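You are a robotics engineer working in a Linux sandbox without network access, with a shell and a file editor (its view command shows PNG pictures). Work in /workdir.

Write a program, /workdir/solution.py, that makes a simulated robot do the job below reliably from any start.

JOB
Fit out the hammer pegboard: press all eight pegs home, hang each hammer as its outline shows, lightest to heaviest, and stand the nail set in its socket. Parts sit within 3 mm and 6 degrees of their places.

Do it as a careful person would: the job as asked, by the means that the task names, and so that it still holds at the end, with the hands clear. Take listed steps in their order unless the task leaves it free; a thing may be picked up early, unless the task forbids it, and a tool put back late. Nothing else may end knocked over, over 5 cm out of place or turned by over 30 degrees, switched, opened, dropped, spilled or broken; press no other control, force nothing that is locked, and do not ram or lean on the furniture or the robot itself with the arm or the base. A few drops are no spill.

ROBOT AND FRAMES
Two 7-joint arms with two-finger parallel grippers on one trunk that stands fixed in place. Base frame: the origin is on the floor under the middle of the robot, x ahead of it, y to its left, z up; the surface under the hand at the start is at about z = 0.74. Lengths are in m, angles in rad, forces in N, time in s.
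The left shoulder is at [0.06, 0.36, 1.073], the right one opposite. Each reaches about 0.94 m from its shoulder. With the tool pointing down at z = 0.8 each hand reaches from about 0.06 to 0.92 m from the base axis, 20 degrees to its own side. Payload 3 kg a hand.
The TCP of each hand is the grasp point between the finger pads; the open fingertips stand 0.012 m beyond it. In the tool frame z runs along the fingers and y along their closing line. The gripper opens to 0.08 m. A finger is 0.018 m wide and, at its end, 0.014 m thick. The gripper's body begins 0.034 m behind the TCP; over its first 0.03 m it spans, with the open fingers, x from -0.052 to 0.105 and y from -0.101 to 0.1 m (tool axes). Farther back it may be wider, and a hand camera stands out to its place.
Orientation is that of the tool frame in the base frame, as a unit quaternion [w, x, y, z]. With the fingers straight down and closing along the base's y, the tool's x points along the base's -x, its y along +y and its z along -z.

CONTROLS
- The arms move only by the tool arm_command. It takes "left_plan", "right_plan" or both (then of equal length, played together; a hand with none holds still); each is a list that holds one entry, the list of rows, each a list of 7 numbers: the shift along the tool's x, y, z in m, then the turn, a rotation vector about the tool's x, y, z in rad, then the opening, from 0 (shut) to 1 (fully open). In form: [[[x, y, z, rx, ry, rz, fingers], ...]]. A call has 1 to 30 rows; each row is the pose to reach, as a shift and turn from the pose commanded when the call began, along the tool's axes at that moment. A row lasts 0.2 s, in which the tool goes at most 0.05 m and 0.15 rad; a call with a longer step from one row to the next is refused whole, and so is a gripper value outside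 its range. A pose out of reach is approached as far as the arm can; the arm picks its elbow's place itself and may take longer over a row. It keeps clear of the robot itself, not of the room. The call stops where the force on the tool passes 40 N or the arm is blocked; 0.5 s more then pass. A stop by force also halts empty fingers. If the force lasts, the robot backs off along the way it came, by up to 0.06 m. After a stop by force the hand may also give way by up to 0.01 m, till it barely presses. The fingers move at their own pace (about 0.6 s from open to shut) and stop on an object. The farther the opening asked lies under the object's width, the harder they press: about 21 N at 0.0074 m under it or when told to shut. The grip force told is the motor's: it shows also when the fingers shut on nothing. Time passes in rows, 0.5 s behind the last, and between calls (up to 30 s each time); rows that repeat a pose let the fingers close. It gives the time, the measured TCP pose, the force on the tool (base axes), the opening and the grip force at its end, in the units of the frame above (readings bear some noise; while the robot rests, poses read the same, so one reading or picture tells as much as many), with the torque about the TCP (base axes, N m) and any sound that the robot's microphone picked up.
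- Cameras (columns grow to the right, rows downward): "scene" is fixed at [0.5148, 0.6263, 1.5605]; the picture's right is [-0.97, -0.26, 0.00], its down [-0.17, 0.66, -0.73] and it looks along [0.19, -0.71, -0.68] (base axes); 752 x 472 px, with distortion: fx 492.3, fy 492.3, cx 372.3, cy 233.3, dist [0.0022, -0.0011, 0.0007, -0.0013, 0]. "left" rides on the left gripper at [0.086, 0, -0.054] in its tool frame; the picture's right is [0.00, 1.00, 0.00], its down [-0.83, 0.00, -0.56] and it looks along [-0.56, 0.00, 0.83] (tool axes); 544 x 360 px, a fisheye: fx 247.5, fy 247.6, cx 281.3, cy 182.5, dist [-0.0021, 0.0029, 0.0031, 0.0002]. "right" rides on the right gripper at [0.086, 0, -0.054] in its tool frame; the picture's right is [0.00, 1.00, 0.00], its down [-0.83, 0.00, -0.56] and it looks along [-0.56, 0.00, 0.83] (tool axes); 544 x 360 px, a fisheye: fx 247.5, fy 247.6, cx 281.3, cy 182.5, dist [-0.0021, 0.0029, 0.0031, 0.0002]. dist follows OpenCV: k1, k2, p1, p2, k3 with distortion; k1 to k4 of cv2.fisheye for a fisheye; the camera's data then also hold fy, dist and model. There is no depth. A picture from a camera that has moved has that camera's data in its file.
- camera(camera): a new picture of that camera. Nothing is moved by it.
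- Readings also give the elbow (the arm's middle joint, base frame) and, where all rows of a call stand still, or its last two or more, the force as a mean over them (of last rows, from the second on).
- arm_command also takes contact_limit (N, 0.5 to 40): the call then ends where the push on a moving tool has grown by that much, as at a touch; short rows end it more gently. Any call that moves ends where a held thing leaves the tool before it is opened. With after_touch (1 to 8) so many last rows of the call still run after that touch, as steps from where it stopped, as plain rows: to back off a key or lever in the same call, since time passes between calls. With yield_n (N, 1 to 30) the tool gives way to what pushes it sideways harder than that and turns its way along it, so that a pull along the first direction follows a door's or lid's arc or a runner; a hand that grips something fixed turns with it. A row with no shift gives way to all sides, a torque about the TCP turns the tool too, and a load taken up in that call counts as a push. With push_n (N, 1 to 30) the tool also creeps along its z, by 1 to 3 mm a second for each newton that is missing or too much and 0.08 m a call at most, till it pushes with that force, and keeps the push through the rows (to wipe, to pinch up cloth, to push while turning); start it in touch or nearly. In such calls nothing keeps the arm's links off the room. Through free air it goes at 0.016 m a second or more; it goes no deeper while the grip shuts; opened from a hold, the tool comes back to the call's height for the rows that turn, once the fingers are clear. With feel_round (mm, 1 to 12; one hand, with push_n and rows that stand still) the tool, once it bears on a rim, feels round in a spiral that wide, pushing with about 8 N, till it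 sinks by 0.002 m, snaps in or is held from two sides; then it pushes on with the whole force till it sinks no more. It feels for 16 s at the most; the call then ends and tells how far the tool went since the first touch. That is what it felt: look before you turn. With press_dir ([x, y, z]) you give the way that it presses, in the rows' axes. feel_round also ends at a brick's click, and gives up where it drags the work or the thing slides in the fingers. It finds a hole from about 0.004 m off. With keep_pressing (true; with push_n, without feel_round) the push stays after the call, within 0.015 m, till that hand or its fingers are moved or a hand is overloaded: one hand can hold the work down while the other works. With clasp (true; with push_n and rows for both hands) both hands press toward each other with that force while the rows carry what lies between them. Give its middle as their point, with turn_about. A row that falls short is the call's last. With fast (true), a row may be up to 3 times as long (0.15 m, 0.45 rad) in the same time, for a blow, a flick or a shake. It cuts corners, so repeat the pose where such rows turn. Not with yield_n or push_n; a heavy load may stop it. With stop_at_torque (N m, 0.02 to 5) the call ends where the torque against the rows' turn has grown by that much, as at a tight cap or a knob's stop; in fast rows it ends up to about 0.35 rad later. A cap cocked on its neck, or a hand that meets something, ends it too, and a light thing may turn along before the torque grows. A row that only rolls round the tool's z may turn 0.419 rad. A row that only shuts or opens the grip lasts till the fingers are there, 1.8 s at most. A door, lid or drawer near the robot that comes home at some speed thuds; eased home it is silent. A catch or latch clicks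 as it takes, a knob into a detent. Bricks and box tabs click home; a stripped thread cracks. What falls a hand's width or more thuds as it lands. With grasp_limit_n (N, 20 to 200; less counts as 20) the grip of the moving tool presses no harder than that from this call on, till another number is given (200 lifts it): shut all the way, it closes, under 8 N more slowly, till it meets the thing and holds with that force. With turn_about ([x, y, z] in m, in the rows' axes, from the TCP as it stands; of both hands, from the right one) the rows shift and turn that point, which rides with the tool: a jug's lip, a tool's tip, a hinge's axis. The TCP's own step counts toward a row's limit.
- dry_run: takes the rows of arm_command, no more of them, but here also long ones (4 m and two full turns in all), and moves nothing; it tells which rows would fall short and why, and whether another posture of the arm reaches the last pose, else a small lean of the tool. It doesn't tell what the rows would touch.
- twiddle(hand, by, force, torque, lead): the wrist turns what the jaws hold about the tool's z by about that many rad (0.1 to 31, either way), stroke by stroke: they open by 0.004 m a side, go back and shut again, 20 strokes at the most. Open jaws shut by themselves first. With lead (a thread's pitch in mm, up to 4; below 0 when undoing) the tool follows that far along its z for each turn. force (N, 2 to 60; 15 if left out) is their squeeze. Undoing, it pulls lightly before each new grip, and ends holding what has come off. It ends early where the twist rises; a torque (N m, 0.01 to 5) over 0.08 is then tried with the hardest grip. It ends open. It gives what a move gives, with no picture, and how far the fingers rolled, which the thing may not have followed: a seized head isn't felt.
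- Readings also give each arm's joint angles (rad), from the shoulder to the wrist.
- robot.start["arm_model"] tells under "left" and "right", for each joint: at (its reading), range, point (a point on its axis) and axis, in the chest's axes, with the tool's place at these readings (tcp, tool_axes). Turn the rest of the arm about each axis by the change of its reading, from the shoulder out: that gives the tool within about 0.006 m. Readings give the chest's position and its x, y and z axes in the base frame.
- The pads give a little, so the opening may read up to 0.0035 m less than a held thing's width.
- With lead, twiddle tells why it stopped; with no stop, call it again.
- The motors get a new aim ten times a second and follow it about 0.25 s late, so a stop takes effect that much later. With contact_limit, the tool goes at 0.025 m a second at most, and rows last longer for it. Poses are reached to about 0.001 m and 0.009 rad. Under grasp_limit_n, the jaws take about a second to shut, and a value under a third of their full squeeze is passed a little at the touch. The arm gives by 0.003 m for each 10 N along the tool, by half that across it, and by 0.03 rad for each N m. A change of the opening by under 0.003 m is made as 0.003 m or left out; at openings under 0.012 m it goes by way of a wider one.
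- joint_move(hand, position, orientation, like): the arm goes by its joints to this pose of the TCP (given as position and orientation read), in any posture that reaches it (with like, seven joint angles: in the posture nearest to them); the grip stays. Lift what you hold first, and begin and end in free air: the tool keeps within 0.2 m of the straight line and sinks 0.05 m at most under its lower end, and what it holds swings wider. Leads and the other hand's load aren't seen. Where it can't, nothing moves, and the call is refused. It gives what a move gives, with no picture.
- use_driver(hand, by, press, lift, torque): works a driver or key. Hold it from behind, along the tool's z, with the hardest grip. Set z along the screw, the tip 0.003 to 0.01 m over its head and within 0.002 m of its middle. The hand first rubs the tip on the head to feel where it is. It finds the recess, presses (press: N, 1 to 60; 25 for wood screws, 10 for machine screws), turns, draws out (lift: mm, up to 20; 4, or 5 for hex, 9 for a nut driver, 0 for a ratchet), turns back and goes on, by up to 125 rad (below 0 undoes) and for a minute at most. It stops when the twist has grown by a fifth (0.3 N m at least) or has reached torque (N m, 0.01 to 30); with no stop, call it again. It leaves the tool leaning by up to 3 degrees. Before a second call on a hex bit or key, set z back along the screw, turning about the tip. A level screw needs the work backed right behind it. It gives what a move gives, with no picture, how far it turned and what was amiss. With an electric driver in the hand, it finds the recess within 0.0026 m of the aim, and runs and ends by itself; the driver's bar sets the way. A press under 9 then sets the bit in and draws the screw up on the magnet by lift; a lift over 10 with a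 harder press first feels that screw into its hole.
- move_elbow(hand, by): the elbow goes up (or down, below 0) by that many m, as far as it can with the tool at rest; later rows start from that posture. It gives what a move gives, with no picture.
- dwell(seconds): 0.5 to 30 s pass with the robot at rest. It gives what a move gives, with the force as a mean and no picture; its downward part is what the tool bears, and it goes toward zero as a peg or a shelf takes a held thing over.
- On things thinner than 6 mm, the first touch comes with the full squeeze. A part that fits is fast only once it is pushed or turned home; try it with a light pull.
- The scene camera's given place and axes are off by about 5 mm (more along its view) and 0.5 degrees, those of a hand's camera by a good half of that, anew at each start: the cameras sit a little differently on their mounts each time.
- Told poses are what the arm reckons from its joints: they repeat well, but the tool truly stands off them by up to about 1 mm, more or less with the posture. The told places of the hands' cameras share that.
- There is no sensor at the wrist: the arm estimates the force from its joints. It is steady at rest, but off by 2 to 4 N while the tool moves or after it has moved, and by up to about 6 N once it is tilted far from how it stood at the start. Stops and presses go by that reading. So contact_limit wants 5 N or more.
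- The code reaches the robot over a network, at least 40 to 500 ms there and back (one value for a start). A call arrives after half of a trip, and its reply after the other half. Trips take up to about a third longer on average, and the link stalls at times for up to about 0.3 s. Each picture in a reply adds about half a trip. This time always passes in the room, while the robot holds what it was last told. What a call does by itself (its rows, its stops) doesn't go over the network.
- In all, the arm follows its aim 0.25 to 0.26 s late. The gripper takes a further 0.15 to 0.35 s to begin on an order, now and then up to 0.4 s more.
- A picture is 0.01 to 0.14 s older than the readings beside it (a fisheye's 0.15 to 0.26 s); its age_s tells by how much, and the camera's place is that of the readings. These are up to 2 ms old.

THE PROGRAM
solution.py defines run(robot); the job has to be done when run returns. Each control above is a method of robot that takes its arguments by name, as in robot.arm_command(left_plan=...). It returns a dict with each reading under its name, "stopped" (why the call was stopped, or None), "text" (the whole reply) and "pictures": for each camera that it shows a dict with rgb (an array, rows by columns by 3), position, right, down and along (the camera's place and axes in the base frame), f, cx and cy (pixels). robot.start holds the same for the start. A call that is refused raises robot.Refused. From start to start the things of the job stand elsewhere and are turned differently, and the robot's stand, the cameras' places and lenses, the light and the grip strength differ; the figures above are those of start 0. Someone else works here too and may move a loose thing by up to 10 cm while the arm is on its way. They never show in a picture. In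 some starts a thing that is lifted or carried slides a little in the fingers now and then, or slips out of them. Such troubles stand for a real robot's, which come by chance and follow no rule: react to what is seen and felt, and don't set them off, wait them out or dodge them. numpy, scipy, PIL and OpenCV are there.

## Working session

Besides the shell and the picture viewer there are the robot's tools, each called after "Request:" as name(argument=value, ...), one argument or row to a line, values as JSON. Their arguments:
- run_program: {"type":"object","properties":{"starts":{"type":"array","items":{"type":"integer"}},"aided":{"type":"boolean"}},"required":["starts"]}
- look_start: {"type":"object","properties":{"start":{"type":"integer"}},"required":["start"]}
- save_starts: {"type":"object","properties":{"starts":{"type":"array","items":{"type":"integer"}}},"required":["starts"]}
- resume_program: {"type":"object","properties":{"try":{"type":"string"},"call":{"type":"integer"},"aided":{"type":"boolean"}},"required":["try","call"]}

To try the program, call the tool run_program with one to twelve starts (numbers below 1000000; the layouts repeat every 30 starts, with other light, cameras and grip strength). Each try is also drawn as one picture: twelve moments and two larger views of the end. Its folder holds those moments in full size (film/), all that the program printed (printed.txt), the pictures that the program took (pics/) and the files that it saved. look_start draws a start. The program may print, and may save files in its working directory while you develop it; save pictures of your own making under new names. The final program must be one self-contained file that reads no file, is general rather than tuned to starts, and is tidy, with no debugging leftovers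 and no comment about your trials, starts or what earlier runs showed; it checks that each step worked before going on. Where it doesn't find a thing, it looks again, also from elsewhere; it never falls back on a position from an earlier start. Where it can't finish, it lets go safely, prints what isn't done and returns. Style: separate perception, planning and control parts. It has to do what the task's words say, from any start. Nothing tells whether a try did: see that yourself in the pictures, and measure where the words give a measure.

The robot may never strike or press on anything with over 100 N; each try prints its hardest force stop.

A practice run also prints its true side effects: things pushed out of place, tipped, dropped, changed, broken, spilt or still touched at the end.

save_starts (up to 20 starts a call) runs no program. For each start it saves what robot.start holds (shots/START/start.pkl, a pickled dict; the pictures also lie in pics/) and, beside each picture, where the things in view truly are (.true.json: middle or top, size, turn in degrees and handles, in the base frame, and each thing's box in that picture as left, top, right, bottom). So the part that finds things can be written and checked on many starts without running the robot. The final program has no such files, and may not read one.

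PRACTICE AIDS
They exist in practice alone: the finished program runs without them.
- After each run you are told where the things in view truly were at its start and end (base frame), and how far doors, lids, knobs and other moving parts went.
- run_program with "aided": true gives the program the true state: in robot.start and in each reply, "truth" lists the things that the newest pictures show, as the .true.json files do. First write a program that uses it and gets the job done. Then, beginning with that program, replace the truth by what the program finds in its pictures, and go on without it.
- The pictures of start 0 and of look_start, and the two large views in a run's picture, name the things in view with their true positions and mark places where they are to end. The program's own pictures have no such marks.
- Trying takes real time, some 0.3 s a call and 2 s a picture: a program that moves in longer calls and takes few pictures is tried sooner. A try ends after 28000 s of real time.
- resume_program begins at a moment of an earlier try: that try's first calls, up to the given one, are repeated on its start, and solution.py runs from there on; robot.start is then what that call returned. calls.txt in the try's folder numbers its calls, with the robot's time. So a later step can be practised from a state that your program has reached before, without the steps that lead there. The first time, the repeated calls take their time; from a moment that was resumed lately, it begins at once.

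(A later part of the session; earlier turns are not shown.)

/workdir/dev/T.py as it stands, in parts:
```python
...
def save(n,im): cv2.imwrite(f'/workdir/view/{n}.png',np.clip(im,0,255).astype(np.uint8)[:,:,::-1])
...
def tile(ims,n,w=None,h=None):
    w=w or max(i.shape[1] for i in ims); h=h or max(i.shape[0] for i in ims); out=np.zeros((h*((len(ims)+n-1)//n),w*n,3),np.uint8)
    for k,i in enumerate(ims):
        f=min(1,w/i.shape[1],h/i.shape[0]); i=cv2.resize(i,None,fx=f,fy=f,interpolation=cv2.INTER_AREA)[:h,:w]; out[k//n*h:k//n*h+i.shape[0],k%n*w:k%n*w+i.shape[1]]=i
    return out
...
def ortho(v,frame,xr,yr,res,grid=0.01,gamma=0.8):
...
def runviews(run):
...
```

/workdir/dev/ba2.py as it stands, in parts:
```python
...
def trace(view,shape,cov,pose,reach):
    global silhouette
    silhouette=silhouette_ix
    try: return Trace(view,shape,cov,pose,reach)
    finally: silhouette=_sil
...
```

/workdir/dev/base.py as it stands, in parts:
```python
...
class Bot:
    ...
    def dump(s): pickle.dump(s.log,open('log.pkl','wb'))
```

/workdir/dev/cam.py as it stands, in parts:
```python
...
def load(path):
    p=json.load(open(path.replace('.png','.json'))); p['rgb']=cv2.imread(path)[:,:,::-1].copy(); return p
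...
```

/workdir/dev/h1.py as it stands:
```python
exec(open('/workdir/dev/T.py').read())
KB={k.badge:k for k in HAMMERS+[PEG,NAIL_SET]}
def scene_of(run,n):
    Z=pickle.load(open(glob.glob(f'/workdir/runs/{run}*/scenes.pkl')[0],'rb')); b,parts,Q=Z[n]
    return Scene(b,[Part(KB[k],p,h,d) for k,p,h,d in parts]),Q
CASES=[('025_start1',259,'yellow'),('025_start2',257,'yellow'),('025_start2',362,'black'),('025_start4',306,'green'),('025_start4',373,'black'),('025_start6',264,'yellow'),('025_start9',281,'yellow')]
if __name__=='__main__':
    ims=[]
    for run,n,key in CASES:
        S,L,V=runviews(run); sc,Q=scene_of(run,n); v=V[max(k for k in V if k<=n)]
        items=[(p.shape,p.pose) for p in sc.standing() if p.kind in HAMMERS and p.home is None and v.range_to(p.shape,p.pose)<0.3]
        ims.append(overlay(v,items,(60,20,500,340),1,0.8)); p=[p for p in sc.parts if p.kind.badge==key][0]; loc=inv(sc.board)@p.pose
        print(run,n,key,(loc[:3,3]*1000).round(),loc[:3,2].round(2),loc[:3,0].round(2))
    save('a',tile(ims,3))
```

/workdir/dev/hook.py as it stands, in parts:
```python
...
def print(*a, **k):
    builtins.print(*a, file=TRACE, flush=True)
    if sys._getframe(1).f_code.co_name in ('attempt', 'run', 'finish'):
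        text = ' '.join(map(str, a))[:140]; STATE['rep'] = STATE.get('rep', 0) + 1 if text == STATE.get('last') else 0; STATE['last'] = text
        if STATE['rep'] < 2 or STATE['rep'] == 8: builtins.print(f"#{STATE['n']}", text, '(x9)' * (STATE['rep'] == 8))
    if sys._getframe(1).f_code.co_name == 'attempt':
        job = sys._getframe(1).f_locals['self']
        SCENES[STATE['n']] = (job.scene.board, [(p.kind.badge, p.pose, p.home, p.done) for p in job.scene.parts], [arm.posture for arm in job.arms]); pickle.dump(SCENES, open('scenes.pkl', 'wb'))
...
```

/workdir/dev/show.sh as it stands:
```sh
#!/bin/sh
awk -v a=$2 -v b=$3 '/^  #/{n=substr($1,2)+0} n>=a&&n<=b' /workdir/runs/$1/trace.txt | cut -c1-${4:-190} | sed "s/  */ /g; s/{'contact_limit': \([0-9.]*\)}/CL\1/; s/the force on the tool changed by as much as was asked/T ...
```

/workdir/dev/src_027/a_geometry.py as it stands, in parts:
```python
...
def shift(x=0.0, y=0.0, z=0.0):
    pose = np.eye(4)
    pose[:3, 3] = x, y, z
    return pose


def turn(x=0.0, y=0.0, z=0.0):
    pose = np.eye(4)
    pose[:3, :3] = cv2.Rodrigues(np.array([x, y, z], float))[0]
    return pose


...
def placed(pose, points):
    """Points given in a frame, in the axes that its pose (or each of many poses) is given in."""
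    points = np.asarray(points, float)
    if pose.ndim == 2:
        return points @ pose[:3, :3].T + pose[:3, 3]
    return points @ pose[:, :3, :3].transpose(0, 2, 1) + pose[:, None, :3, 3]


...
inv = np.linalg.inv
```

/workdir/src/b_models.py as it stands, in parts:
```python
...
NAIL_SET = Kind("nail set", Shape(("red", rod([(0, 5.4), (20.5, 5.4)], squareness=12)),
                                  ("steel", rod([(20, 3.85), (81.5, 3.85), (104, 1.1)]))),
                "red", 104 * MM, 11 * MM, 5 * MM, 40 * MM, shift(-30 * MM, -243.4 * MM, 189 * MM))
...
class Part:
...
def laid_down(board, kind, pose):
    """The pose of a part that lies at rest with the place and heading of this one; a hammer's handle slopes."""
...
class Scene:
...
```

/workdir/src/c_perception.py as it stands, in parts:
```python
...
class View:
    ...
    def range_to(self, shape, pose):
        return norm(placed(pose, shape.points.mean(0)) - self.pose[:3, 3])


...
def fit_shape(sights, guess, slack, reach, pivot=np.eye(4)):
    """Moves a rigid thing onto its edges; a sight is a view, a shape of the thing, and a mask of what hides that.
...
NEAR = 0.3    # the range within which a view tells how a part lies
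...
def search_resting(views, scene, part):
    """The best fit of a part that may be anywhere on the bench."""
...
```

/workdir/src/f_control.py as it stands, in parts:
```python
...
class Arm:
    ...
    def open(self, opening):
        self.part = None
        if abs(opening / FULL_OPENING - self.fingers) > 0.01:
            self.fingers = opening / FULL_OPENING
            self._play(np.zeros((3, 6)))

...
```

```bash
cd /workdir; dev/show.sh 030_start52002 400 430 170; cat dev/resume.py dev/x_drop.py dev/mkx.sh; for r in 018 020 024 027 030; do grep -l "nail set: it slipped" runs/${r}_*/trace.txt 2>/dev/null; done
```

```text
 #400 t=777 joint r [ 705.2 -366.7 952. ] F[1.8, -2.0, 2.4] o10.4 
 #401 t=779 joint r [ 729.8 -335.2 970.5] F[1.3, -2.9, 3.8] o10.4 
 #402 t=780 joint r [ 762.2 -308.1 974.3] F[-0.3, -4.8, 6.3] o10.4 
 #403 t=783 arm_c r [ 806.8 -308.6 973.3] F[-0.9, -2.1, 5.2] o10.4 CL15 
fit_held red s=1.00 v=0.79 w=1.00 moved [ 0.4 0.1 0.9 0.4 1.1 -0. ] (0.1s)
fit_board s=0.95 v=0.10 w=0.94 [871.5 -62.8 740.9] yaw -0.06 (0.2s)
gap 6.0
 #406 t=786 arm_c r [ 837.2 -308.3 971.5] F[-1.1, -1.8, 6.8] o10.4 
 #407 t=792 arm_c r [ 836.5 -308.2 917.1] F[0.1, -0.8, 9.0] o10.4 CL9.0 TOUCH 
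 #408 t=794 arm_c r [ 837.6 -307.6 917.3] F[-0.1, -0.7, 8.0] o35.3 
 #409 t=796 arm_c r [ 767.8 -307.9 917.2] F[0.7, -0.5, 6.0] o35.3 
fit_placed red s=0.84 v=1.00 w=0.64 off [-1.2 -1.7 2. 0.2 -0.1 -0.1] (0.0s)
misplacement 0.96 (0.0s)
 #412 t=799 joint r [ 663.1 -356.1 987.8] F[3.6, -1.9, 4.1] o35.3 
 #413 t=801 joint r [ 558.7 -403.9 1058.5] F[3.6, 0.3, 2.2] o35.3 
 #414 t=803 joint r [ 453.8 -452.3 1129.6] F[2.9, 1.2, -2.1] o35.3 
 #415 t=805 joint r [ 351. -499.4 1200.4] F[-1.2, 0.7, 0.0] o35.3 
 #416 t=808 joint l [ 555.9 265.1 1158.4] F[0.8, -1.7, -1.0] o43.4 
 #417 t=809 joint l [ 729.3 65.4 1122.7] F[1.2, -0.8, -0.8] o43.4 
fit_board s=1.00 v=0.18 w=0.99 [869.8 -66.5 740. ] yaw 0.10 (0.2s)
fit_placed yellow s=0.99 v=0.68 w=0.99 off [ 1.3 1.6 -1. 0.1 0.2 -0. ] (0.1s)
misplacement 0.69 (0.0s)
fit_board s=0.99 v=0.18 w=0.98 [869.8 -66.5 740. ] yaw 0.10 (0.3s)
fit_placed green s=0.99 v=0.71 w=0.99 off [ 0.2 0.4 -0.3 -0.6 0.5 -0.8] (0.3s)
misplacement 0.34 (0.0s)
 #420 t=814 joint l [ 539.6 282.9 1161.4] F[1.2, -1.5, -1.1] o43.4 
 #421 t=816 joint l [ 349.7 499.8 1199.6] F[0.7, -1.4, -1.0] o43.4 
 #422 t=819 joint r [ 555. -335.5 1159. ] F[0.1, -0.8, 0.6] o35.3 
 #423 t=821 joint r [ 727.2 -195.9 1123.6] F[-2.5, -0.8, 1.3] o35.3 
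fit_board s=0.99 v=0.19 w=0.99 [871.5 -66.2 738.7] yaw -0.42 (0.3s)
fit_placed black s=0.98 v=0.80 w=0.98 off [ 0.2 0.5 0.2 -0.3 -0.3 -0.2] (0.2s)
misplacement 0.18 (0.0s)
fit_board s=0.99 v=0.19 w=0.99 [871.5 -66.2 738.7] yaw -0.42 (0.2s)
fit_placed white s=0.97 v=0.79 w=0.96 off [ 1. 0.2 -0.4 0.4 -0.3 -1.2] (0.1s)
misplacement 0.40 (0.0s)
fit_board s=0.99 v=0.19 w=0.99 [871.5 -66.2 738.6] yaw -0.42 (0.2s)
fit_placed red s=0.98 v=1.00 w=0.97 off [-0.9 -1.8 -1.6 0.2 -0.9 0. ] (0.0s)
misplacement 0.85 (0.0s)
 #426 t=826 joint r [ 539.3 -348.9 1162. ] F[0.0, 0.9, 0.8] o35.3 
 #427 t=827 joint r [ 350.1 -500.6 1199. ] F[1.5, 1.8, 1.0] o35.3 
Done: the pegs, the hammers and the nail set are home.
calls 427 t 827.1 cpu 91.99344079

# ---------------- resume support ----------------
import glob
def true_part_pose(kind, t, board):
    P = kind.shape.points; c = (P.min(0) + P.max(0)) / 2
    if t['tilt'] < 45: return shift(*t['centre']) @ turn(z=np.radians(t['yaw'] + 90) * (kind is not PEG)) @ shift(*-c)
    return shift(*t['centre']) @ turn(z=np.radians(t['yaw'] + 90)) @ LYING @ turn(y=np.radians(t['tilt'] - 90)) @ shift(*-c)
def resumed_job(robot, run_name, call):
    S, L = pickle.load(open(glob.glob(f'/workdir/runs/{run_name}/log.pkl')[0], 'rb'))
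    spy = Spy(robot); now = robot.start; spy.start = S
    job = Job(spy)
    pegs = np.array([t['centre'] for t in S['truth'] if 'peg' in t['name'] and 'board' not in t['name']])
    board = shift(pegs[:, 0].min() + 0.248, (pegs[:, 1].min() + pegs[:, 1].max()) / 2, 0.74); job.set_board(board)
    for arm in job.arms:
        arm._note(now); arm.aim = arm.pose; arm.fingers = min(arm.opening / FULL_OPENING, 1)
    known = {}
    for rep in [S] + [r for _, _, r in L[:call]]:
        for t in rep.get('truth') or []:
            known[t['name']] = t
            if 'peg' in t['name'] and t['tilt'] > 80 and t['centre'][0] > board[0, 3] - 0.03:
                known[int(np.argmin(abs(HOLES[:, 1] + board[1, 3] - t['centre'][1])))] = t
    for k, peg in enumerate(job.pegs):
        if k in known: peg.home, peg.done, peg.pose = PEG_HOMES[k], True, board @ PEG_HOMES[k]
    for part in job.tools:
        t = next(t for n, t in known.items() if isinstance(n, str) and {'red': 'nail set'}.get(part.kind.badge, part.kind.badge) in n)
        part.pose = true_part_pose(part.kind, t, board)
        if t['tilt'] < 45: part.home, part.done = part.kind.home, True
    STATE['n'] = 0
    return job, spy
def finish(robot, S):
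    pickle.dump((S, LOG), open('log.pkl', 'wb')); print('calls', STATE['n'], 't', STATE['t'], 'cpu', time.process_time())
def camera_passage(target, yaw, pitch, span, over, opening=FULL_OPENING):
    along = turn(z=yaw) @ turn(y=pitch)      # x axis: the view
    tilt = np.arctan2(0.56, 0.83)
    tool = along @ turn(y=np.pi / 2) @ turn(z=np.pi * over) @ turn(y=tilt)
    tool[:3, 3] = target - span * along[:3, 0] - tool[:3, :3] @ CAMERA_PLACE
    return Passage([tool], opening)

def run(robot):
    STATE['truth'] = robot.start.get('truth'); spy = Spy(robot)
    job = Job(spy); job.find_board(); job.find_parts()
    rng = np.random.default_rng(int(abs(robot.start['left_position'][0]) * 1e4))
    def drop(parts, home):
        arm = job.take(parts, home); part = arm.part
        passage = job.planner(arm).best(homing_passages(part, home, arm.grasp, job.scene.board))
        job.park(job.other(arm))
        stops = job.planner(arm, other_parked=False).route(passage.posture, arm.points())
        k = rng.integers(1, len(stops) + 2)
        if distance(arm.pose, arm.kinematics.pose(stops[0])) > 0.01: arm.leave(arm.kinematics.pose(stops[0]))
        for stop in stops[1:k]: arm.swing(stop)
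        if k > len(stops): arm.glide(passage.poses[1])
        where = inv(job.scene.board) @ arm.pose @ inv(arm.grasp)
        arm.open(0.07); spy.dwell(seconds=4)
        builtins.print('drop', part.kind.badge, k, len(stops), (where[:3, 3] * 1000).round(), 'axis', where[:3, 2].round(1))
        part.home = home
        arm.trail = []
    order = [([p], p.kind.home) for p in job.tools]
    for k, home in enumerate(PEG_HOMES):
        try: drop([p for p in job.pegs if p.home is None], home)
        except Setback as e: builtins.print('setback', e)
    for parts, home in order:
        try: drop(parts, home)
        except Setback as e: builtins.print('setback', e)
    for arm in job.arms: job.park(arm)
    for o in job.OUTLOOKS[:2]: job.look_at(*o)
    builtins.print('board', job.scene.board[:3, 3])
    pickle.dump((robot.start, LOG), open('log.pkl', 'wb'))
#!/bin/sh
cd /workdir; cat src/[a-z]_*.py dev/hook.py dev/resume.py dev/$1 > solution.py; python3 -m py_compile solution.py
runs/020_start17961/trace.txt
runs/024_start36200/trace.txt
runs/027_start40020/trace.txt
runs/030_start53023/trace.txt
runs/030_start57107/trace.txt
```

```bash
cd /workdir; export OMP_NUM_THREADS=1; cat > dev/c1.py <<'EOF'
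exec(open('/workdir/dev/T.py').read())
# ortho pictures of the cradle to measure it
S,L,V=runviews('030_start53023')
sc=pickle.load(open('/workdir/runs/030_start53023/scenes.pkl','rb'))
b,parts,_=sc[391]
ims=[]
for n in (388,394):
    for z in (0.004,0.011,0.018):
        ims.append(ortho(V[n],b@shift(z=z),(-0.25,-0.14),(-0.41,-0.34),0.0002))
save('a',tile(ims,6))
EOF
python3 dev/c1.py
```

```text
(no output)
```

View /workdir/view/a.png

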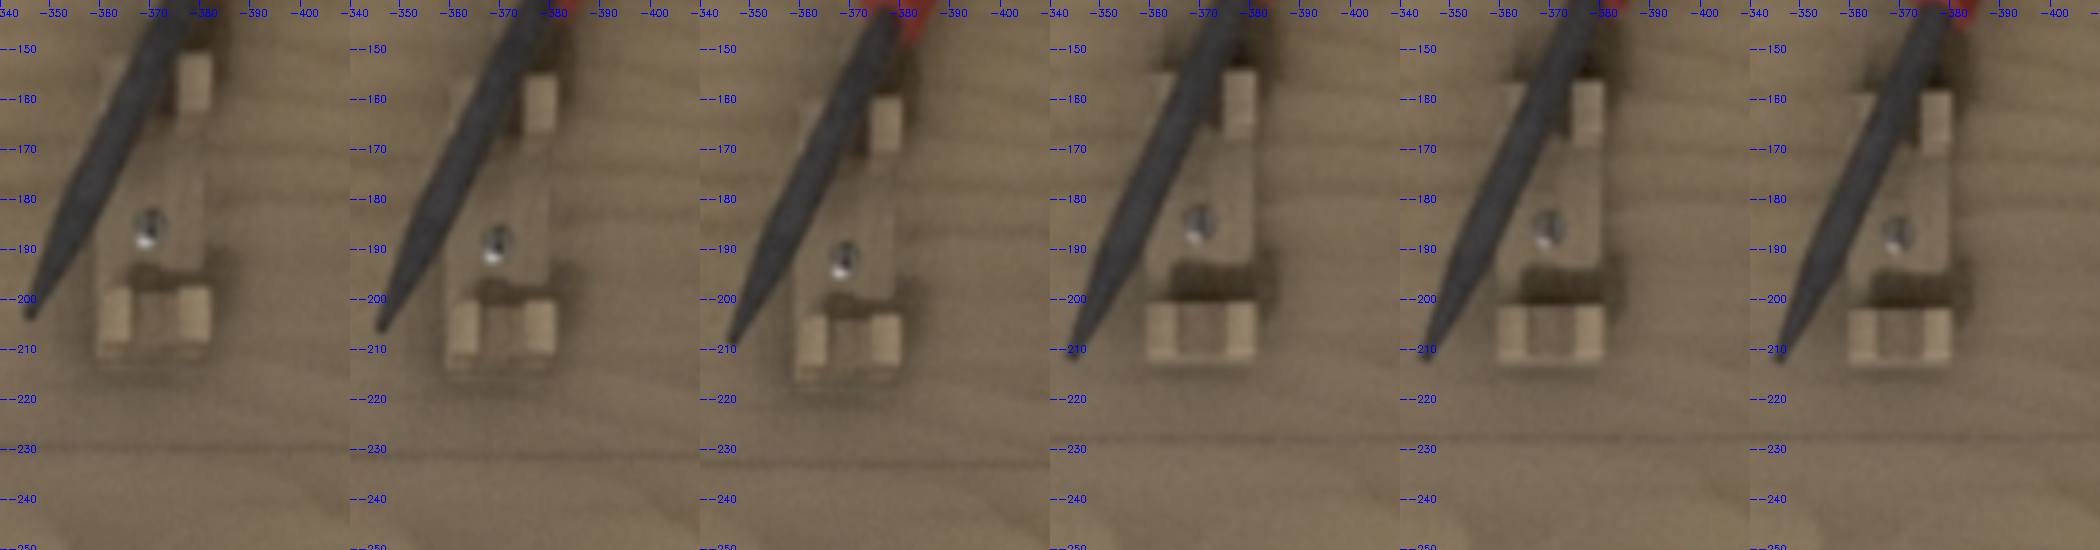

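```bash
cd /workdir; export OMP_NUM_THREADS=1; cat > dev/c2.py <<'EOF'
exec(open('/workdir/dev/T.py').read())
import re,os
# collect near views of the lying nail set: (run, call, view, board)
def collect(run):
    txt=open(f'/workdir/runs/{run}/trace.txt').read().split('\n')
    n=0; calls=[]
    for i,l in enumerate(txt):
        m=re.match(r'  #(\d+)',l)
        if m: n=int(m.group(1))
        if l.startswith('update red') and 'LOST' not in l and n>100: calls.append(n)
    if not calls: return []
    S,L,V=runviews(run)
    b=[l for l in txt if l.startswith('fit_board')][1]; m=re.search(r'\[(.*)\] yaw (.*) \(',b); p=np.array(m.group(1).split(),float)/1000
    board=shift(p[0],p[1],0.74)@turn(z=np.radians(float(m.group(2))))
    out=[]
    for n in sorted(set(calls))[:6]:
        k=min(k for k in V if k>n); v=V[k]
        part=Part(NAIL_SET); sc=Scene(board,[part]); f=search_resting([v],sc,part)
        if f.pose is None or v.range_to(part.shape,f.pose)>NEAR: continue
        out.append((run,k,v,board,f.pose))
    return out
if __name__=='__main__':
    from multiprocessing import Pool
    runs=[os.path.basename(r) for p in ('020','023','024','027','030') for r in sorted(glob.glob(f'/workdir/runs/{p}_*'))]
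    with Pool(2) as P: R=sum(P.map(collect,runs,1),[])
    pickle.dump(R,open('/tmp/nailviews.pkl','wb')); print(len(R))
EOF
time python3 dev/c2.py
cat > dev/c3.py <<'EOF'
exec(open('/workdir/dev/T.py').read())
R=pickle.load(open('/tmp/nailviews.pkl','rb')); k=NAIL_SET; mid=shift(z=-0.052)
def d(f,b):
    l=inv(b)@f.pose; m=placed(l,(0,0,-0.052))*1000
    return f'{f.support:.2f} z{m[2]:5.1f} t{np.degrees(np.arcsin(l[2,2])):4.0f} r{np.degrees(np.arctan(l[2,1]/l[2,0])):4.0f}'
for run,n,v,b,pose in R:
    s=[(v,k.shape,v.fingers)]; reach=np.clip(2.2/v.range_to(k.shape,pose),4,12)
    flat=fit_shape(s,laid_down(b,k,pose),[0,0.01,0.01,0.06,0,0],reach,mid)
    pr=fit_shape(s,flat.pose,[0.015,0.01,0.01,0.06,0.25,0.3],reach,mid)
    m=placed(inv(b)@flat.pose,(0,0,-0.052))*1000
    print(run[:3],run[9:],n,f'({m[0]:.0f},{m[1]:.0f}) v{flat.visible:.2f} R{v.range_to(k.shape,pose):.2f}',d(flat,b),'|',d(pr,b))
EOF
python3 dev/c3.py
```

```text
91
020 13506 357 (-188,-369) v1.00 R0.13 0.89 z 16.0 t   0 r   0 | 0.95 z 17.8 t  -3 r   6
020 14622 402 (-184,-369) v1.00 R0.13 0.92 z 16.0 t   0 r   0 | 0.95 z 17.6 t  -3 r   5
020 15735 404 (-185,-370) v1.00 R0.13 0.89 z 16.0 t   0 r   0 | 0.90 z 18.0 t  -3 r   4
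020 16850 436 (-185,-369) v1.00 R0.12 0.86 z 16.0 t   0 r  -0 | 0.91 z 18.1 t  -4 r   5
020 17961 395 (-185,-369) v1.00 R0.13 0.89 z 16.0 t   0 r  -0 | 0.91 z 18.2 t  -3 r   4
020 17961 420 (-49,-187) v1.00 R0.23 0.99 z  5.0 t   0 r  -0 | 0.97 z  8.3 t  -2 r   0
020 17961 423 (-49,-187) v1.00 R0.23 1.00 z  5.0 t   0 r   0 | 1.00 z  5.4 t  -2 r  -1
020 17961 426 (-49,-187) v1.00 R0.23 1.00 z  5.0 t   0 r   0 | 1.00 z  5.4 t  -2 r  -1
020 17961 429 (-49,-187) v1.00 R0.23 1.00 z  5.0 t   0 r   0 | 1.00 z  5.7 t  -2 r   0
020 19072 395 (-187,-369) v1.00 R0.13 0.97 z 16.0 t   0 r   0 | 0.99 z 18.4 t  -4 r   5
020 20183 366 (-187,-369) v1.00 R0.13 0.91 z 16.0 t   0 r   0 | 0.95 z 17.2 t  -3 r   4
020 21294 418 (-185,-369) v1.00 R0.13 0.89 z 16.0 t   0 r   0 | 0.95 z 14.8 t  -1 r   6
020 22405 394 (-186,-369) v1.00 R0.14 0.90 z 16.0 t   0 r  -0 | 0.93 z 17.1 t  -3 r   7
020 23517 360 (-187,-370) v1.00 R0.13 0.94 z 16.0 t   0 r   0 | 0.97 z 16.7 t  -3 r   4
020 24628 387 (-186,-369) v1.00 R0.13 0.94 z 16.0 t   0 r  -0 | 0.95 z 18.1 t  -4 r   7
020 25739 375 (-185,-370) v1.00 R0.13 0.93 z 16.0 t   0 r  -0 | 0.95 z 16.3 t  -1 r   6
023 0 510 (-186,-369) v1.00 R0.13 0.93 z 16.0 t   0 r   0 | 0.97 z 16.2 t  -2 r   7
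023 0 626 (-220,-295) v1.00 R0.21 0.84 z  5.0 t   0 r  -0 | 0.81 z 10.1 t  -5 r  -1
023 0 669 (-220,-293) v1.00 R0.13 0.92 z  5.0 t   0 r  -0 | 0.89 z  3.9 t   1 r  -0
023 0 693 (-68,-158) v1.00 R0.14 0.99 z  5.0 t   0 r  -0 | 0.98 z  4.7 t   0 r   4
023 11 446 (-185,-369) v1.00 R0.13 0.93 z 16.0 t   0 r  -0 | 0.96 z 19.2 t  -4 r   6
023 11 467 (-203,-317) v1.00 R0.25 0.93 z  5.0 t   0 r   0 | 0.94 z  8.4 t  -1 r  -3
023 11 471 (-202,-316) v1.00 R0.14 0.95 z  5.0 t   0 r   0 | 0.96 z  3.9 t   1 r   1
023 11 519 (-99,-487) v1.00 R0.22 0.74 z  5.0 t   0 r  -0 | 0.77 z  4.3 t   2 r   5
023 11 522 (-98,-487) v1.00 R0.22 0.70 z  5.0 t   0 r   0 | 0.72 z  5.4 t   2 r   5
023 13 328 (-185,-366) v1.00 R0.27 0.96 z 16.0 t   0 r   0 | 0.93 z 18.1 t  -0 r  -6
023 13 468 (-183,-368) v1.00 R0.13 0.93 z 16.0 t   0 r  -0 | 0.97 z 12.7 t   2 r   6
023 13 487 (-184,-314) v1.00 R0.27 0.99 z  5.0 t   0 r  -0 | 0.99 z  7.1 t   2 r   8
023 13 492 (-184,-313) v1.00 R0.16 0.96 z  5.0 t   0 r  -0 | 0.95 z  2.3 t   1 r   1
023 13 502 (-221,-254) v1.00 R0.23 0.97 z  5.0 t   0 r   0 | 0.99 z  6.2 t   3 r   6
023 13 507 (-219,-251) v1.00 R0.14 0.58 z  5.0 t   0 r  -0 | 0.61 z  8.4 t  -4 r   1
023 5 451 (-184,-370) v1.00 R0.13 0.91 z 16.0 t   0 r   0 | 0.92 z 16.8 t  -2 r   6
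023 5 478 (-131,-210) v1.00 R0.23 0.98 z  5.0 t   0 r   0 | 0.98 z 11.2 t  -7 r   2
023 5 486 (-128,-208) v1.00 R0.13 0.61 z  5.0 t   0 r   0 | 0.59 z 11.1 t  -6 r   3
023 5 515 (-101,-192) v1.00 R0.16 0.89 z  5.0 t   0 r  -0 | 0.94 z  0.3 t   3 r  -0
023 5 525 (-152,-240) v1.00 R0.23 0.99 z  5.0 t   0 r   0 | 0.99 z  9.6 t  -4 r   2
023 7 709 (-186,-368) v1.00 R0.13 0.91 z 16.0 t   0 r   0 | 0.94 z 15.1 t  -1 r   5
023 7 733 (-48,-334) v1.00 R0.16 0.99 z  5.0 t   0 r   0 | 0.96 z  0.1 t   3 r  -4
023 7 743 (-117,-341) v1.00 R0.23 1.00 z  5.0 t   0 r  -0 | 1.00 z  7.5 t  -2 r  -1
023 7 746 (-117,-341) v1.00 R0.14 0.99 z  5.0 t   0 r   0 | 1.00 z  2.3 t   2 r   1
024 16850 412 (-185,-369) v1.00 R0.12 0.92 z 16.0 t   0 r  -0 | 0.97 z 17.6 t  -3 r   4
024 17961 373 (-185,-369) v1.00 R0.13 0.91 z 16.0 t   0 r   0 | 0.93 z 17.8 t  -2 r   5
024 30014 378 (-186,-369) v1.00 R0.13 0.86 z 16.0 t   0 r   0 | 0.89 z 13.7 t  -0 r   4
024 31015 401 (-187,-370) v1.00 R0.13 0.92 z 16.0 t   0 r   0 | 0.95 z 17.2 t  -3 r   6
024 32056 396 (-183,-369) v1.00 R0.13 0.97 z 16.0 t   0 r  -0 | 0.98 z 18.0 t  -2 r   6
024 33107 234 (-182,-366) v1.00 R0.29 0.88 z 16.0 t   0 r   0 | 0.88 z 14.8 t  -1 r   2
024 33107 439 (-182,-368) v1.00 R0.14 0.88 z 16.0 t   0 r   0 | 0.92 z 16.2 t  -2 r   5
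024 34128 411 (-187,-371) v1.00 R0.13 0.83 z 16.0 t   0 r   0 | 0.90 z 16.5 t  -3 r   5
024 35149 393 (-187,-369) v1.00 R0.13 0.89 z 16.0 t   0 r  -0 | 0.92 z 17.1 t  -3 r   6
024 36200 413 (-187,-369) v1.00 R0.13 0.89 z 16.0 t   0 r  -0 | 0.93 z 16.0 t  -2 r   5
024 36200 438 (-186,-370) v1.00 R0.22 0.90 z 16.0 t   0 r   0 | 0.91 z 19.7 t  -4 r   1
024 36200 442 (-185,-370) v1.00 R0.13 0.88 z 16.0 t   0 r  -0 | 0.91 z 16.0 t  -2 r   6
024 37222 395 (-188,-368) v1.00 R0.13 0.93 z 16.0 t   0 r   0 | 0.94 z 16.5 t  -2 r   5
024 38274 417 (-188,-370) v1.00 R0.13 0.90 z 16.0 t   0 r   0 | 0.92 z 16.9 t  -2 r   5
024 39295 398 (-185,-369) v1.00 R0.13 0.93 z 16.0 t   0 r  -0 | 0.95 z 17.3 t  -3 r   5
027 40020 411 (-185,-369) v1.00 R0.14 0.94 z 16.0 t   0 r  -0 | 0.97 z 17.3 t  -3 r   7
027 40020 438 (-136,-264) v1.00 R0.15 0.91 z  5.0 t   0 r  -0 | 0.92 z 10.3 t  -6 r  -3
027 40020 457 (-193,-0) v1.00 R0.14 0.99 z 25.0 t   0 r   0 | 1.00 z 24.3 t   0 r  -0
027 41041 395 (-189,-370) v1.00 R0.12 0.85 z 16.0 t   0 r   0 | 0.90 z 16.4 t  -2 r   5
027 42062 238 (-184,-366) v1.00 R0.27 0.92 z 16.0 t   0 r   0 | 0.89 z 18.1 t   1 r  -3
027 42062 373 (-185,-369) v1.00 R0.13 0.87 z 16.0 t   0 r   0 | 0.91 z 19.6 t  -5 r   7
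027 43083 373 (-187,-369) v1.00 R0.14 0.88 z 16.0 t   0 r   0 | 0.90 z 16.5 t  -2 r   4
027 44104 410 (-187,-370) v1.00 R0.13 0.88 z 16.0 t   0 r  -0 | 0.92 z 15.9 t  -2 r   5
027 45125 391 (-188,-369) v1.00 R0.13 0.89 z 16.0 t   0 r  -0 | 0.94 z 18.4 t  -4 r   4
027 46146 361 (-187,-369) v1.00 R0.13 0.89 z 16.0 t   0 r   0 | 0.93 z 16.6 t  -2 r   6
027 47167 354 (-185,-369) v1.00 R0.14 0.91 z 16.0 t   0 r   0 | 0.94 z 16.5 t  -2 r   6
027 48188 353 (-188,-369) v1.00 R0.13 0.93 z 16.0 t   0 r  -0 | 0.98 z 17.0 t  -3 r   5
027 49209 378 (-184,-369) v1.00 R0.13 0.89 z 16.0 t   0 r  -0 | 0.91 z 16.6 t  -2 r   4
027 50230 394 (-185,-369) v1.00 R0.13 0.95 z 16.0 t   0 r   0 | 0.98 z 16.1 t  -1 r   7
027 51251 402 (-184,-369) v1.00 R0.13 0.90 z 16.0 t   0 r   0 | 0.94 z 15.7 t  -1 r   6
030 52002 392 (-186,-368) v1.00 R0.13 0.97 z 16.0 t   0 r   0 | 0.99 z 16.7 t  -2 r   7
030 53023 361 (-187,-369) v1.00 R0.13 0.88 z 16.0 t   0 r  -0 | 0.93 z 16.2 t  -2 r   5
030 53023 382 (-165,-352) v0.63 R0.21 0.69 z  5.0 t   0 r   0 | 0.92 z 21.1 t -12 r -32
030 53023 388 (-166,-364) v1.00 R0.23 0.71 z  5.0 t   0 r   0 | 0.97 z 13.8 t -12 r  27
030 53023 391 (-164,-363) v1.00 R0.23 0.82 z  5.0 t   0 r   0 | 0.96 z 16.0 t -13 r  21
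030 53023 394 (-171,-364) v1.00 R0.22 0.81 z 16.0 t   0 r   0 | 0.95 z 18.8 t -13 r  26
030 54044 376 (-186,-369) v1.00 R0.12 0.90 z 16.0 t   0 r  -0 | 0.93 z 15.6 t  -1 r   4
030 55065 404 (-185,-369) v1.00 R0.13 0.88 z 16.0 t   0 r  -0 | 0.93 z 14.9 t  -2 r   7
030 56086 398 (-187,-369) v1.00 R0.13 0.93 z 16.0 t   0 r   0 | 0.97 z 17.1 t  -3 r   6
030 57107 437 (-186,-370) v1.00 R0.13 0.92 z 16.0 t   0 r   0 | 0.96 z 20.3 t  -5 r   5
030 57107 462 (-46,-207) v1.00 R0.22 0.98 z  5.0 t   0 r   0 | 0.97 z  6.2 t   1 r   1
030 57107 467 (-46,-207) v1.00 R0.22 0.98 z  5.0 t   0 r   0 | 0.98 z  5.9 t   0 r  -4
030 57107 471 (-46,-207) v1.00 R0.22 0.97 z  5.0 t   0 r  -0 | 0.98 z  4.3 t   1 r  -0
030 57107 475 (-46,-207) v1.00 R0.22 0.98 z  5.0 t   0 r   0 | 0.98 z  5.8 t   1 r  -4
030 58128 391 (-189,-369) v1.00 R0.13 0.94 z 16.0 t   0 r   0 | 0.99 z 18.1 t  -4 r   5
030 59149 390 (-186,-370) v1.00 R0.14 0.87 z 16.0 t   0 r   0 | 0.87 z 15.4 t  -1 r   6
030 60170 413 (-189,-368) v1.00 R0.13 0.92 z 16.0 t   0 r  -0 | 0.96 z 16.6 t  -3 r   4
030 60170 416 (-189,-369) v1.00 R0.12 0.91 z 16.0 t   0 r  -0 | 0.96 z 17.0 t  -3 r   4
030 61191 373 (-184,-370) v1.00 R0.13 0.93 z 16.0 t   0 r   0 | 0.97 z 17.0 t  -3 r   4
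030 62212 395 (-185,-370) v1.00 R0.13 0.94 z 16.0 t   0 r  -0 | 0.98 z 16.3 t  -2 r   6
030 63233 391 (-185,-370) v1.00 R0.13 0.88 z 16.0 t   0 r   0 | 0.92 z 16.5 t  -2 r   7
real	1m1.157s
user	1m23.389s
sys	0m34.146s
```

```bash
cd /workdir; export OMP_NUM_THREADS=1; cp -r src dev/src_030; cat > dev/c4.py <<'EOF'
exec(open('/workdir/dev/h1.py').read().split('CASES=')[0])
import re,os
# hammers: flat against propped, at the looks before a pick
def collect(run):
    txt=open(f'/workdir/runs/{run}/trace.txt').read().split('\n')
    n=0; calls=[]
    for i,l in enumerate(txt):
        m=re.match(r'  #(\d+)',l)
        if m: n=int(m.group(1))
        m=re.match(r'update (yellow|green|black|white) \[',l)
        if m and n>100 and txt[i-1].startswith('seen'): calls.append((n,m.group(1)))
    if not calls: return []
    S,L,V=runviews(run)
    b=[l for l in txt if l.startswith('fit_board')][1]; m=re.search(r'\[(.*)\] yaw (.*) \(',b); p=np.array(m.group(1).split(),float)/1000
    board=shift(p[0],p[1],0.74)@turn(z=np.radians(float(m.group(2))))
    out=[]
    for n,key in sorted(set(calls))[:9]:
        k=min(k for k in V if k>n); v=V[k]; kind=KB[key]
        part=Part(kind); sc=Scene(board,[part]); f=search_resting([v],sc,part)
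        if f.pose is None or v.range_to(part.shape,f.pose)>NEAR: continue
        s=[(v,kind.shape,v.fingers)]; reach=np.clip(2.2/v.range_to(kind.shape,f.pose),4,12); mid=shift(z=-kind.length/2)
        flat=fit_shape(s,laid_down(board,kind,f.pose),[0,0.01,0.01,0.06,0,0],reach,mid)
        pr=fit_shape(s,flat.pose,[0.015,0.01,0.01,0.06,0.25,0.3],reach,mid)
        p0=fit_shape(s,flat.pose,[0.008,0.01,0.01,0.06,0.08,0.1],reach,mid)
        low=lambda f: placed(inv(board)@f.pose,kind.skin)[:,2].min()*1000
        out.append((run,k,key,flat.visible,flat.support,p0.support,pr.support,low(p0),low(pr)))
    return out
if __name__=='__main__':
    from multiprocessing import Pool
    runs=[os.path.basename(r) for p in ('025','026','030') for r in sorted(glob.glob(f'/workdir/runs/{p}_*'))]
    with Pool(2) as P: R=sum(P.map(collect,runs,1),[])
    A=np.array([r[3:] for r in R]); print(len(R),'flat support quantiles',np.quantile(A[:,1],[0,.05,.1,.25,.5]).round(2))
    for r in R:
        if r[4]<0.85 or r[6]>r[4]+0.06: print(*r[:3],np.round(r[3:],2))
EOF
time python3 dev/c4.py
```

```text
174 flat support quantiles [0.47 0.7  0.72 0.83 0.89]
025_start1 256 yellow [1.   0.74 0.83 0.82 2.04 1.76]
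025_start1 259 yellow [1.   0.77 0.82 0.82 2.12 0.31]
025_start1 262 yellow [1.   0.76 0.78 0.78 0.54 0.61]
025_start1 265 yellow [ 1.    0.73  0.81  0.83 -0.41 -1.66]
025_start1 268 yellow [1.   0.75 0.73 0.74 1.3  1.25]
025_start1 271 yellow [0.93 0.77 0.81 0.83 2.4  2.05]
025_start1 274 yellow [0.8  0.84 0.89 0.91 4.79 6.33]
025_start2 270 yellow [ 0.96  0.84  0.88  0.87 -7.22 -7.8 ]
025_start4 303 green [ 0.85  0.79  0.8   0.81 -1.17 -1.16]
025_start4 306 green [ 0.88  0.81  0.82  0.81  2.96 -1.99]
025_start4 309 green [ 0.87  0.83  0.83  0.84 -2.47 -2.41]
025_start4 312 green [ 0.87  0.78  0.82  0.81 -1.18 -1.26]
025_start4 315 green [ 0.87  0.82  0.83  0.82  2.19 -1.66]
025_start4 318 green [ 0.89  0.81  0.9   0.9  -2.32 -2.36]
025_start6 270 yellow [ 1.    0.79  0.9   0.9  -0.3  -0.64]
025_start6 274 yellow [ 1.    0.78  0.88  0.87 -0.03 -0.35]
025_start6 280 yellow [1.   0.8  0.82 0.82 0.71 1.87]
025_start9 278 yellow [ 0.95  0.76  0.96  0.96 -1.57 -1.59]
025_start9 281 yellow [ 0.95  0.76  0.96  0.97 -1.52 -1.56]
025_start9 284 yellow [ 0.89  0.63  0.98  0.98 -1.25 -1.22]
025_start9 287 yellow [ 0.94  0.78  0.97  0.97 -1.32 -1.35]
025_start9 290 yellow [ 1.    0.73  0.93  0.93 -1.49 -1.55]
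025_start9 293 yellow [ 0.97  0.71  0.96  0.97 -1.6  -1.58]
025_start9 296 yellow [ 0.87  0.72  0.97  0.97 -1.05 -1.26]
026_start1 263 yellow [ 0.86  0.71  0.85  0.84  4.83 -0.34]
026_start1 332 green [ 0.91  0.82  0.8   0.8  15.39 15.44]
026_start1 353 green [ 0.89  0.81  0.8   0.8  15.71 15.47]
026_start10 328 green [ 1.    0.73  0.81  0.83 -3.69 -4.24]
026_start10 331 green [ 1.    0.72  0.84  0.84 -4.24 -4.32]
026_start10 334 green [ 1.    0.72  0.83  0.84 -2.88 -2.95]
026_start10 337 green [ 1.    0.75  0.88  0.87 -2.9  -3.18]
026_start10 340 green [ 0.95  0.71  0.73  0.73 -5.93 -5.26]
026_start2 310 green [ 0.64  0.83  0.85  0.84 -0.68 -0.57]
026_start2 421 black [ 0.96  0.71  0.78  0.78 -4.44 -4.27]
026_start2 430 black [  0.92   0.71   0.75   0.75 -10.89 -11.15]
026_start4 306 green [ 0.65  0.55  0.55  0.55 -1.38 -1.48]
026_start4 313 green [0.61 0.7  0.78 0.78 3.14 3.22]
026_start4 331 green [ 0.89  0.65  0.88  0.88 17.53 17.57]
026_start4 334 green [ 0.81  0.64  0.86  0.86 17.27 16.55]
026_start4 388 black [ 0.52  0.47  0.95  0.95 -3.74 -4.21]
026_start6 259 yellow [ 0.73  0.6   0.69  0.69 -1.3  -5.31]
026_start6 262 yellow [0.53 0.72 0.8  0.83 3.44 3.36]
026_start6 271 yellow [ 0.87  0.85  0.95  0.95  0.23 -1.44]
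026_start6 416 white [0.71 0.66 0.85 0.85 2.06 2.35]
026_start9 280 yellow [0.57 0.86 0.96 0.96 0.85 0.87]
030_start55065 292 green [ 0.92  0.85  0.86  0.87 -2.21 -2.33]
030_start57107 308 green [ 0.9   0.85  0.86  0.85 17.15 16.79]
030_start58128 287 green [ 0.89  0.78  0.8   0.8  14.73 14.96]
030_start59149 288 green [ 0.67  0.83  0.82  0.82 -0.88 -0.85]
030_start61191 345 white [ 0.82  0.58  0.57  0.57 18.31 18.27]
030_start62212 367 white [ 0.88  0.85  0.87  0.87 13.66 13.63]
030_start63233 286 green [ 0.9   0.83  0.85  0.85 17.8  18.22]
real	1m45.440s
user	3m14.275s
sys	0m12.139s
```

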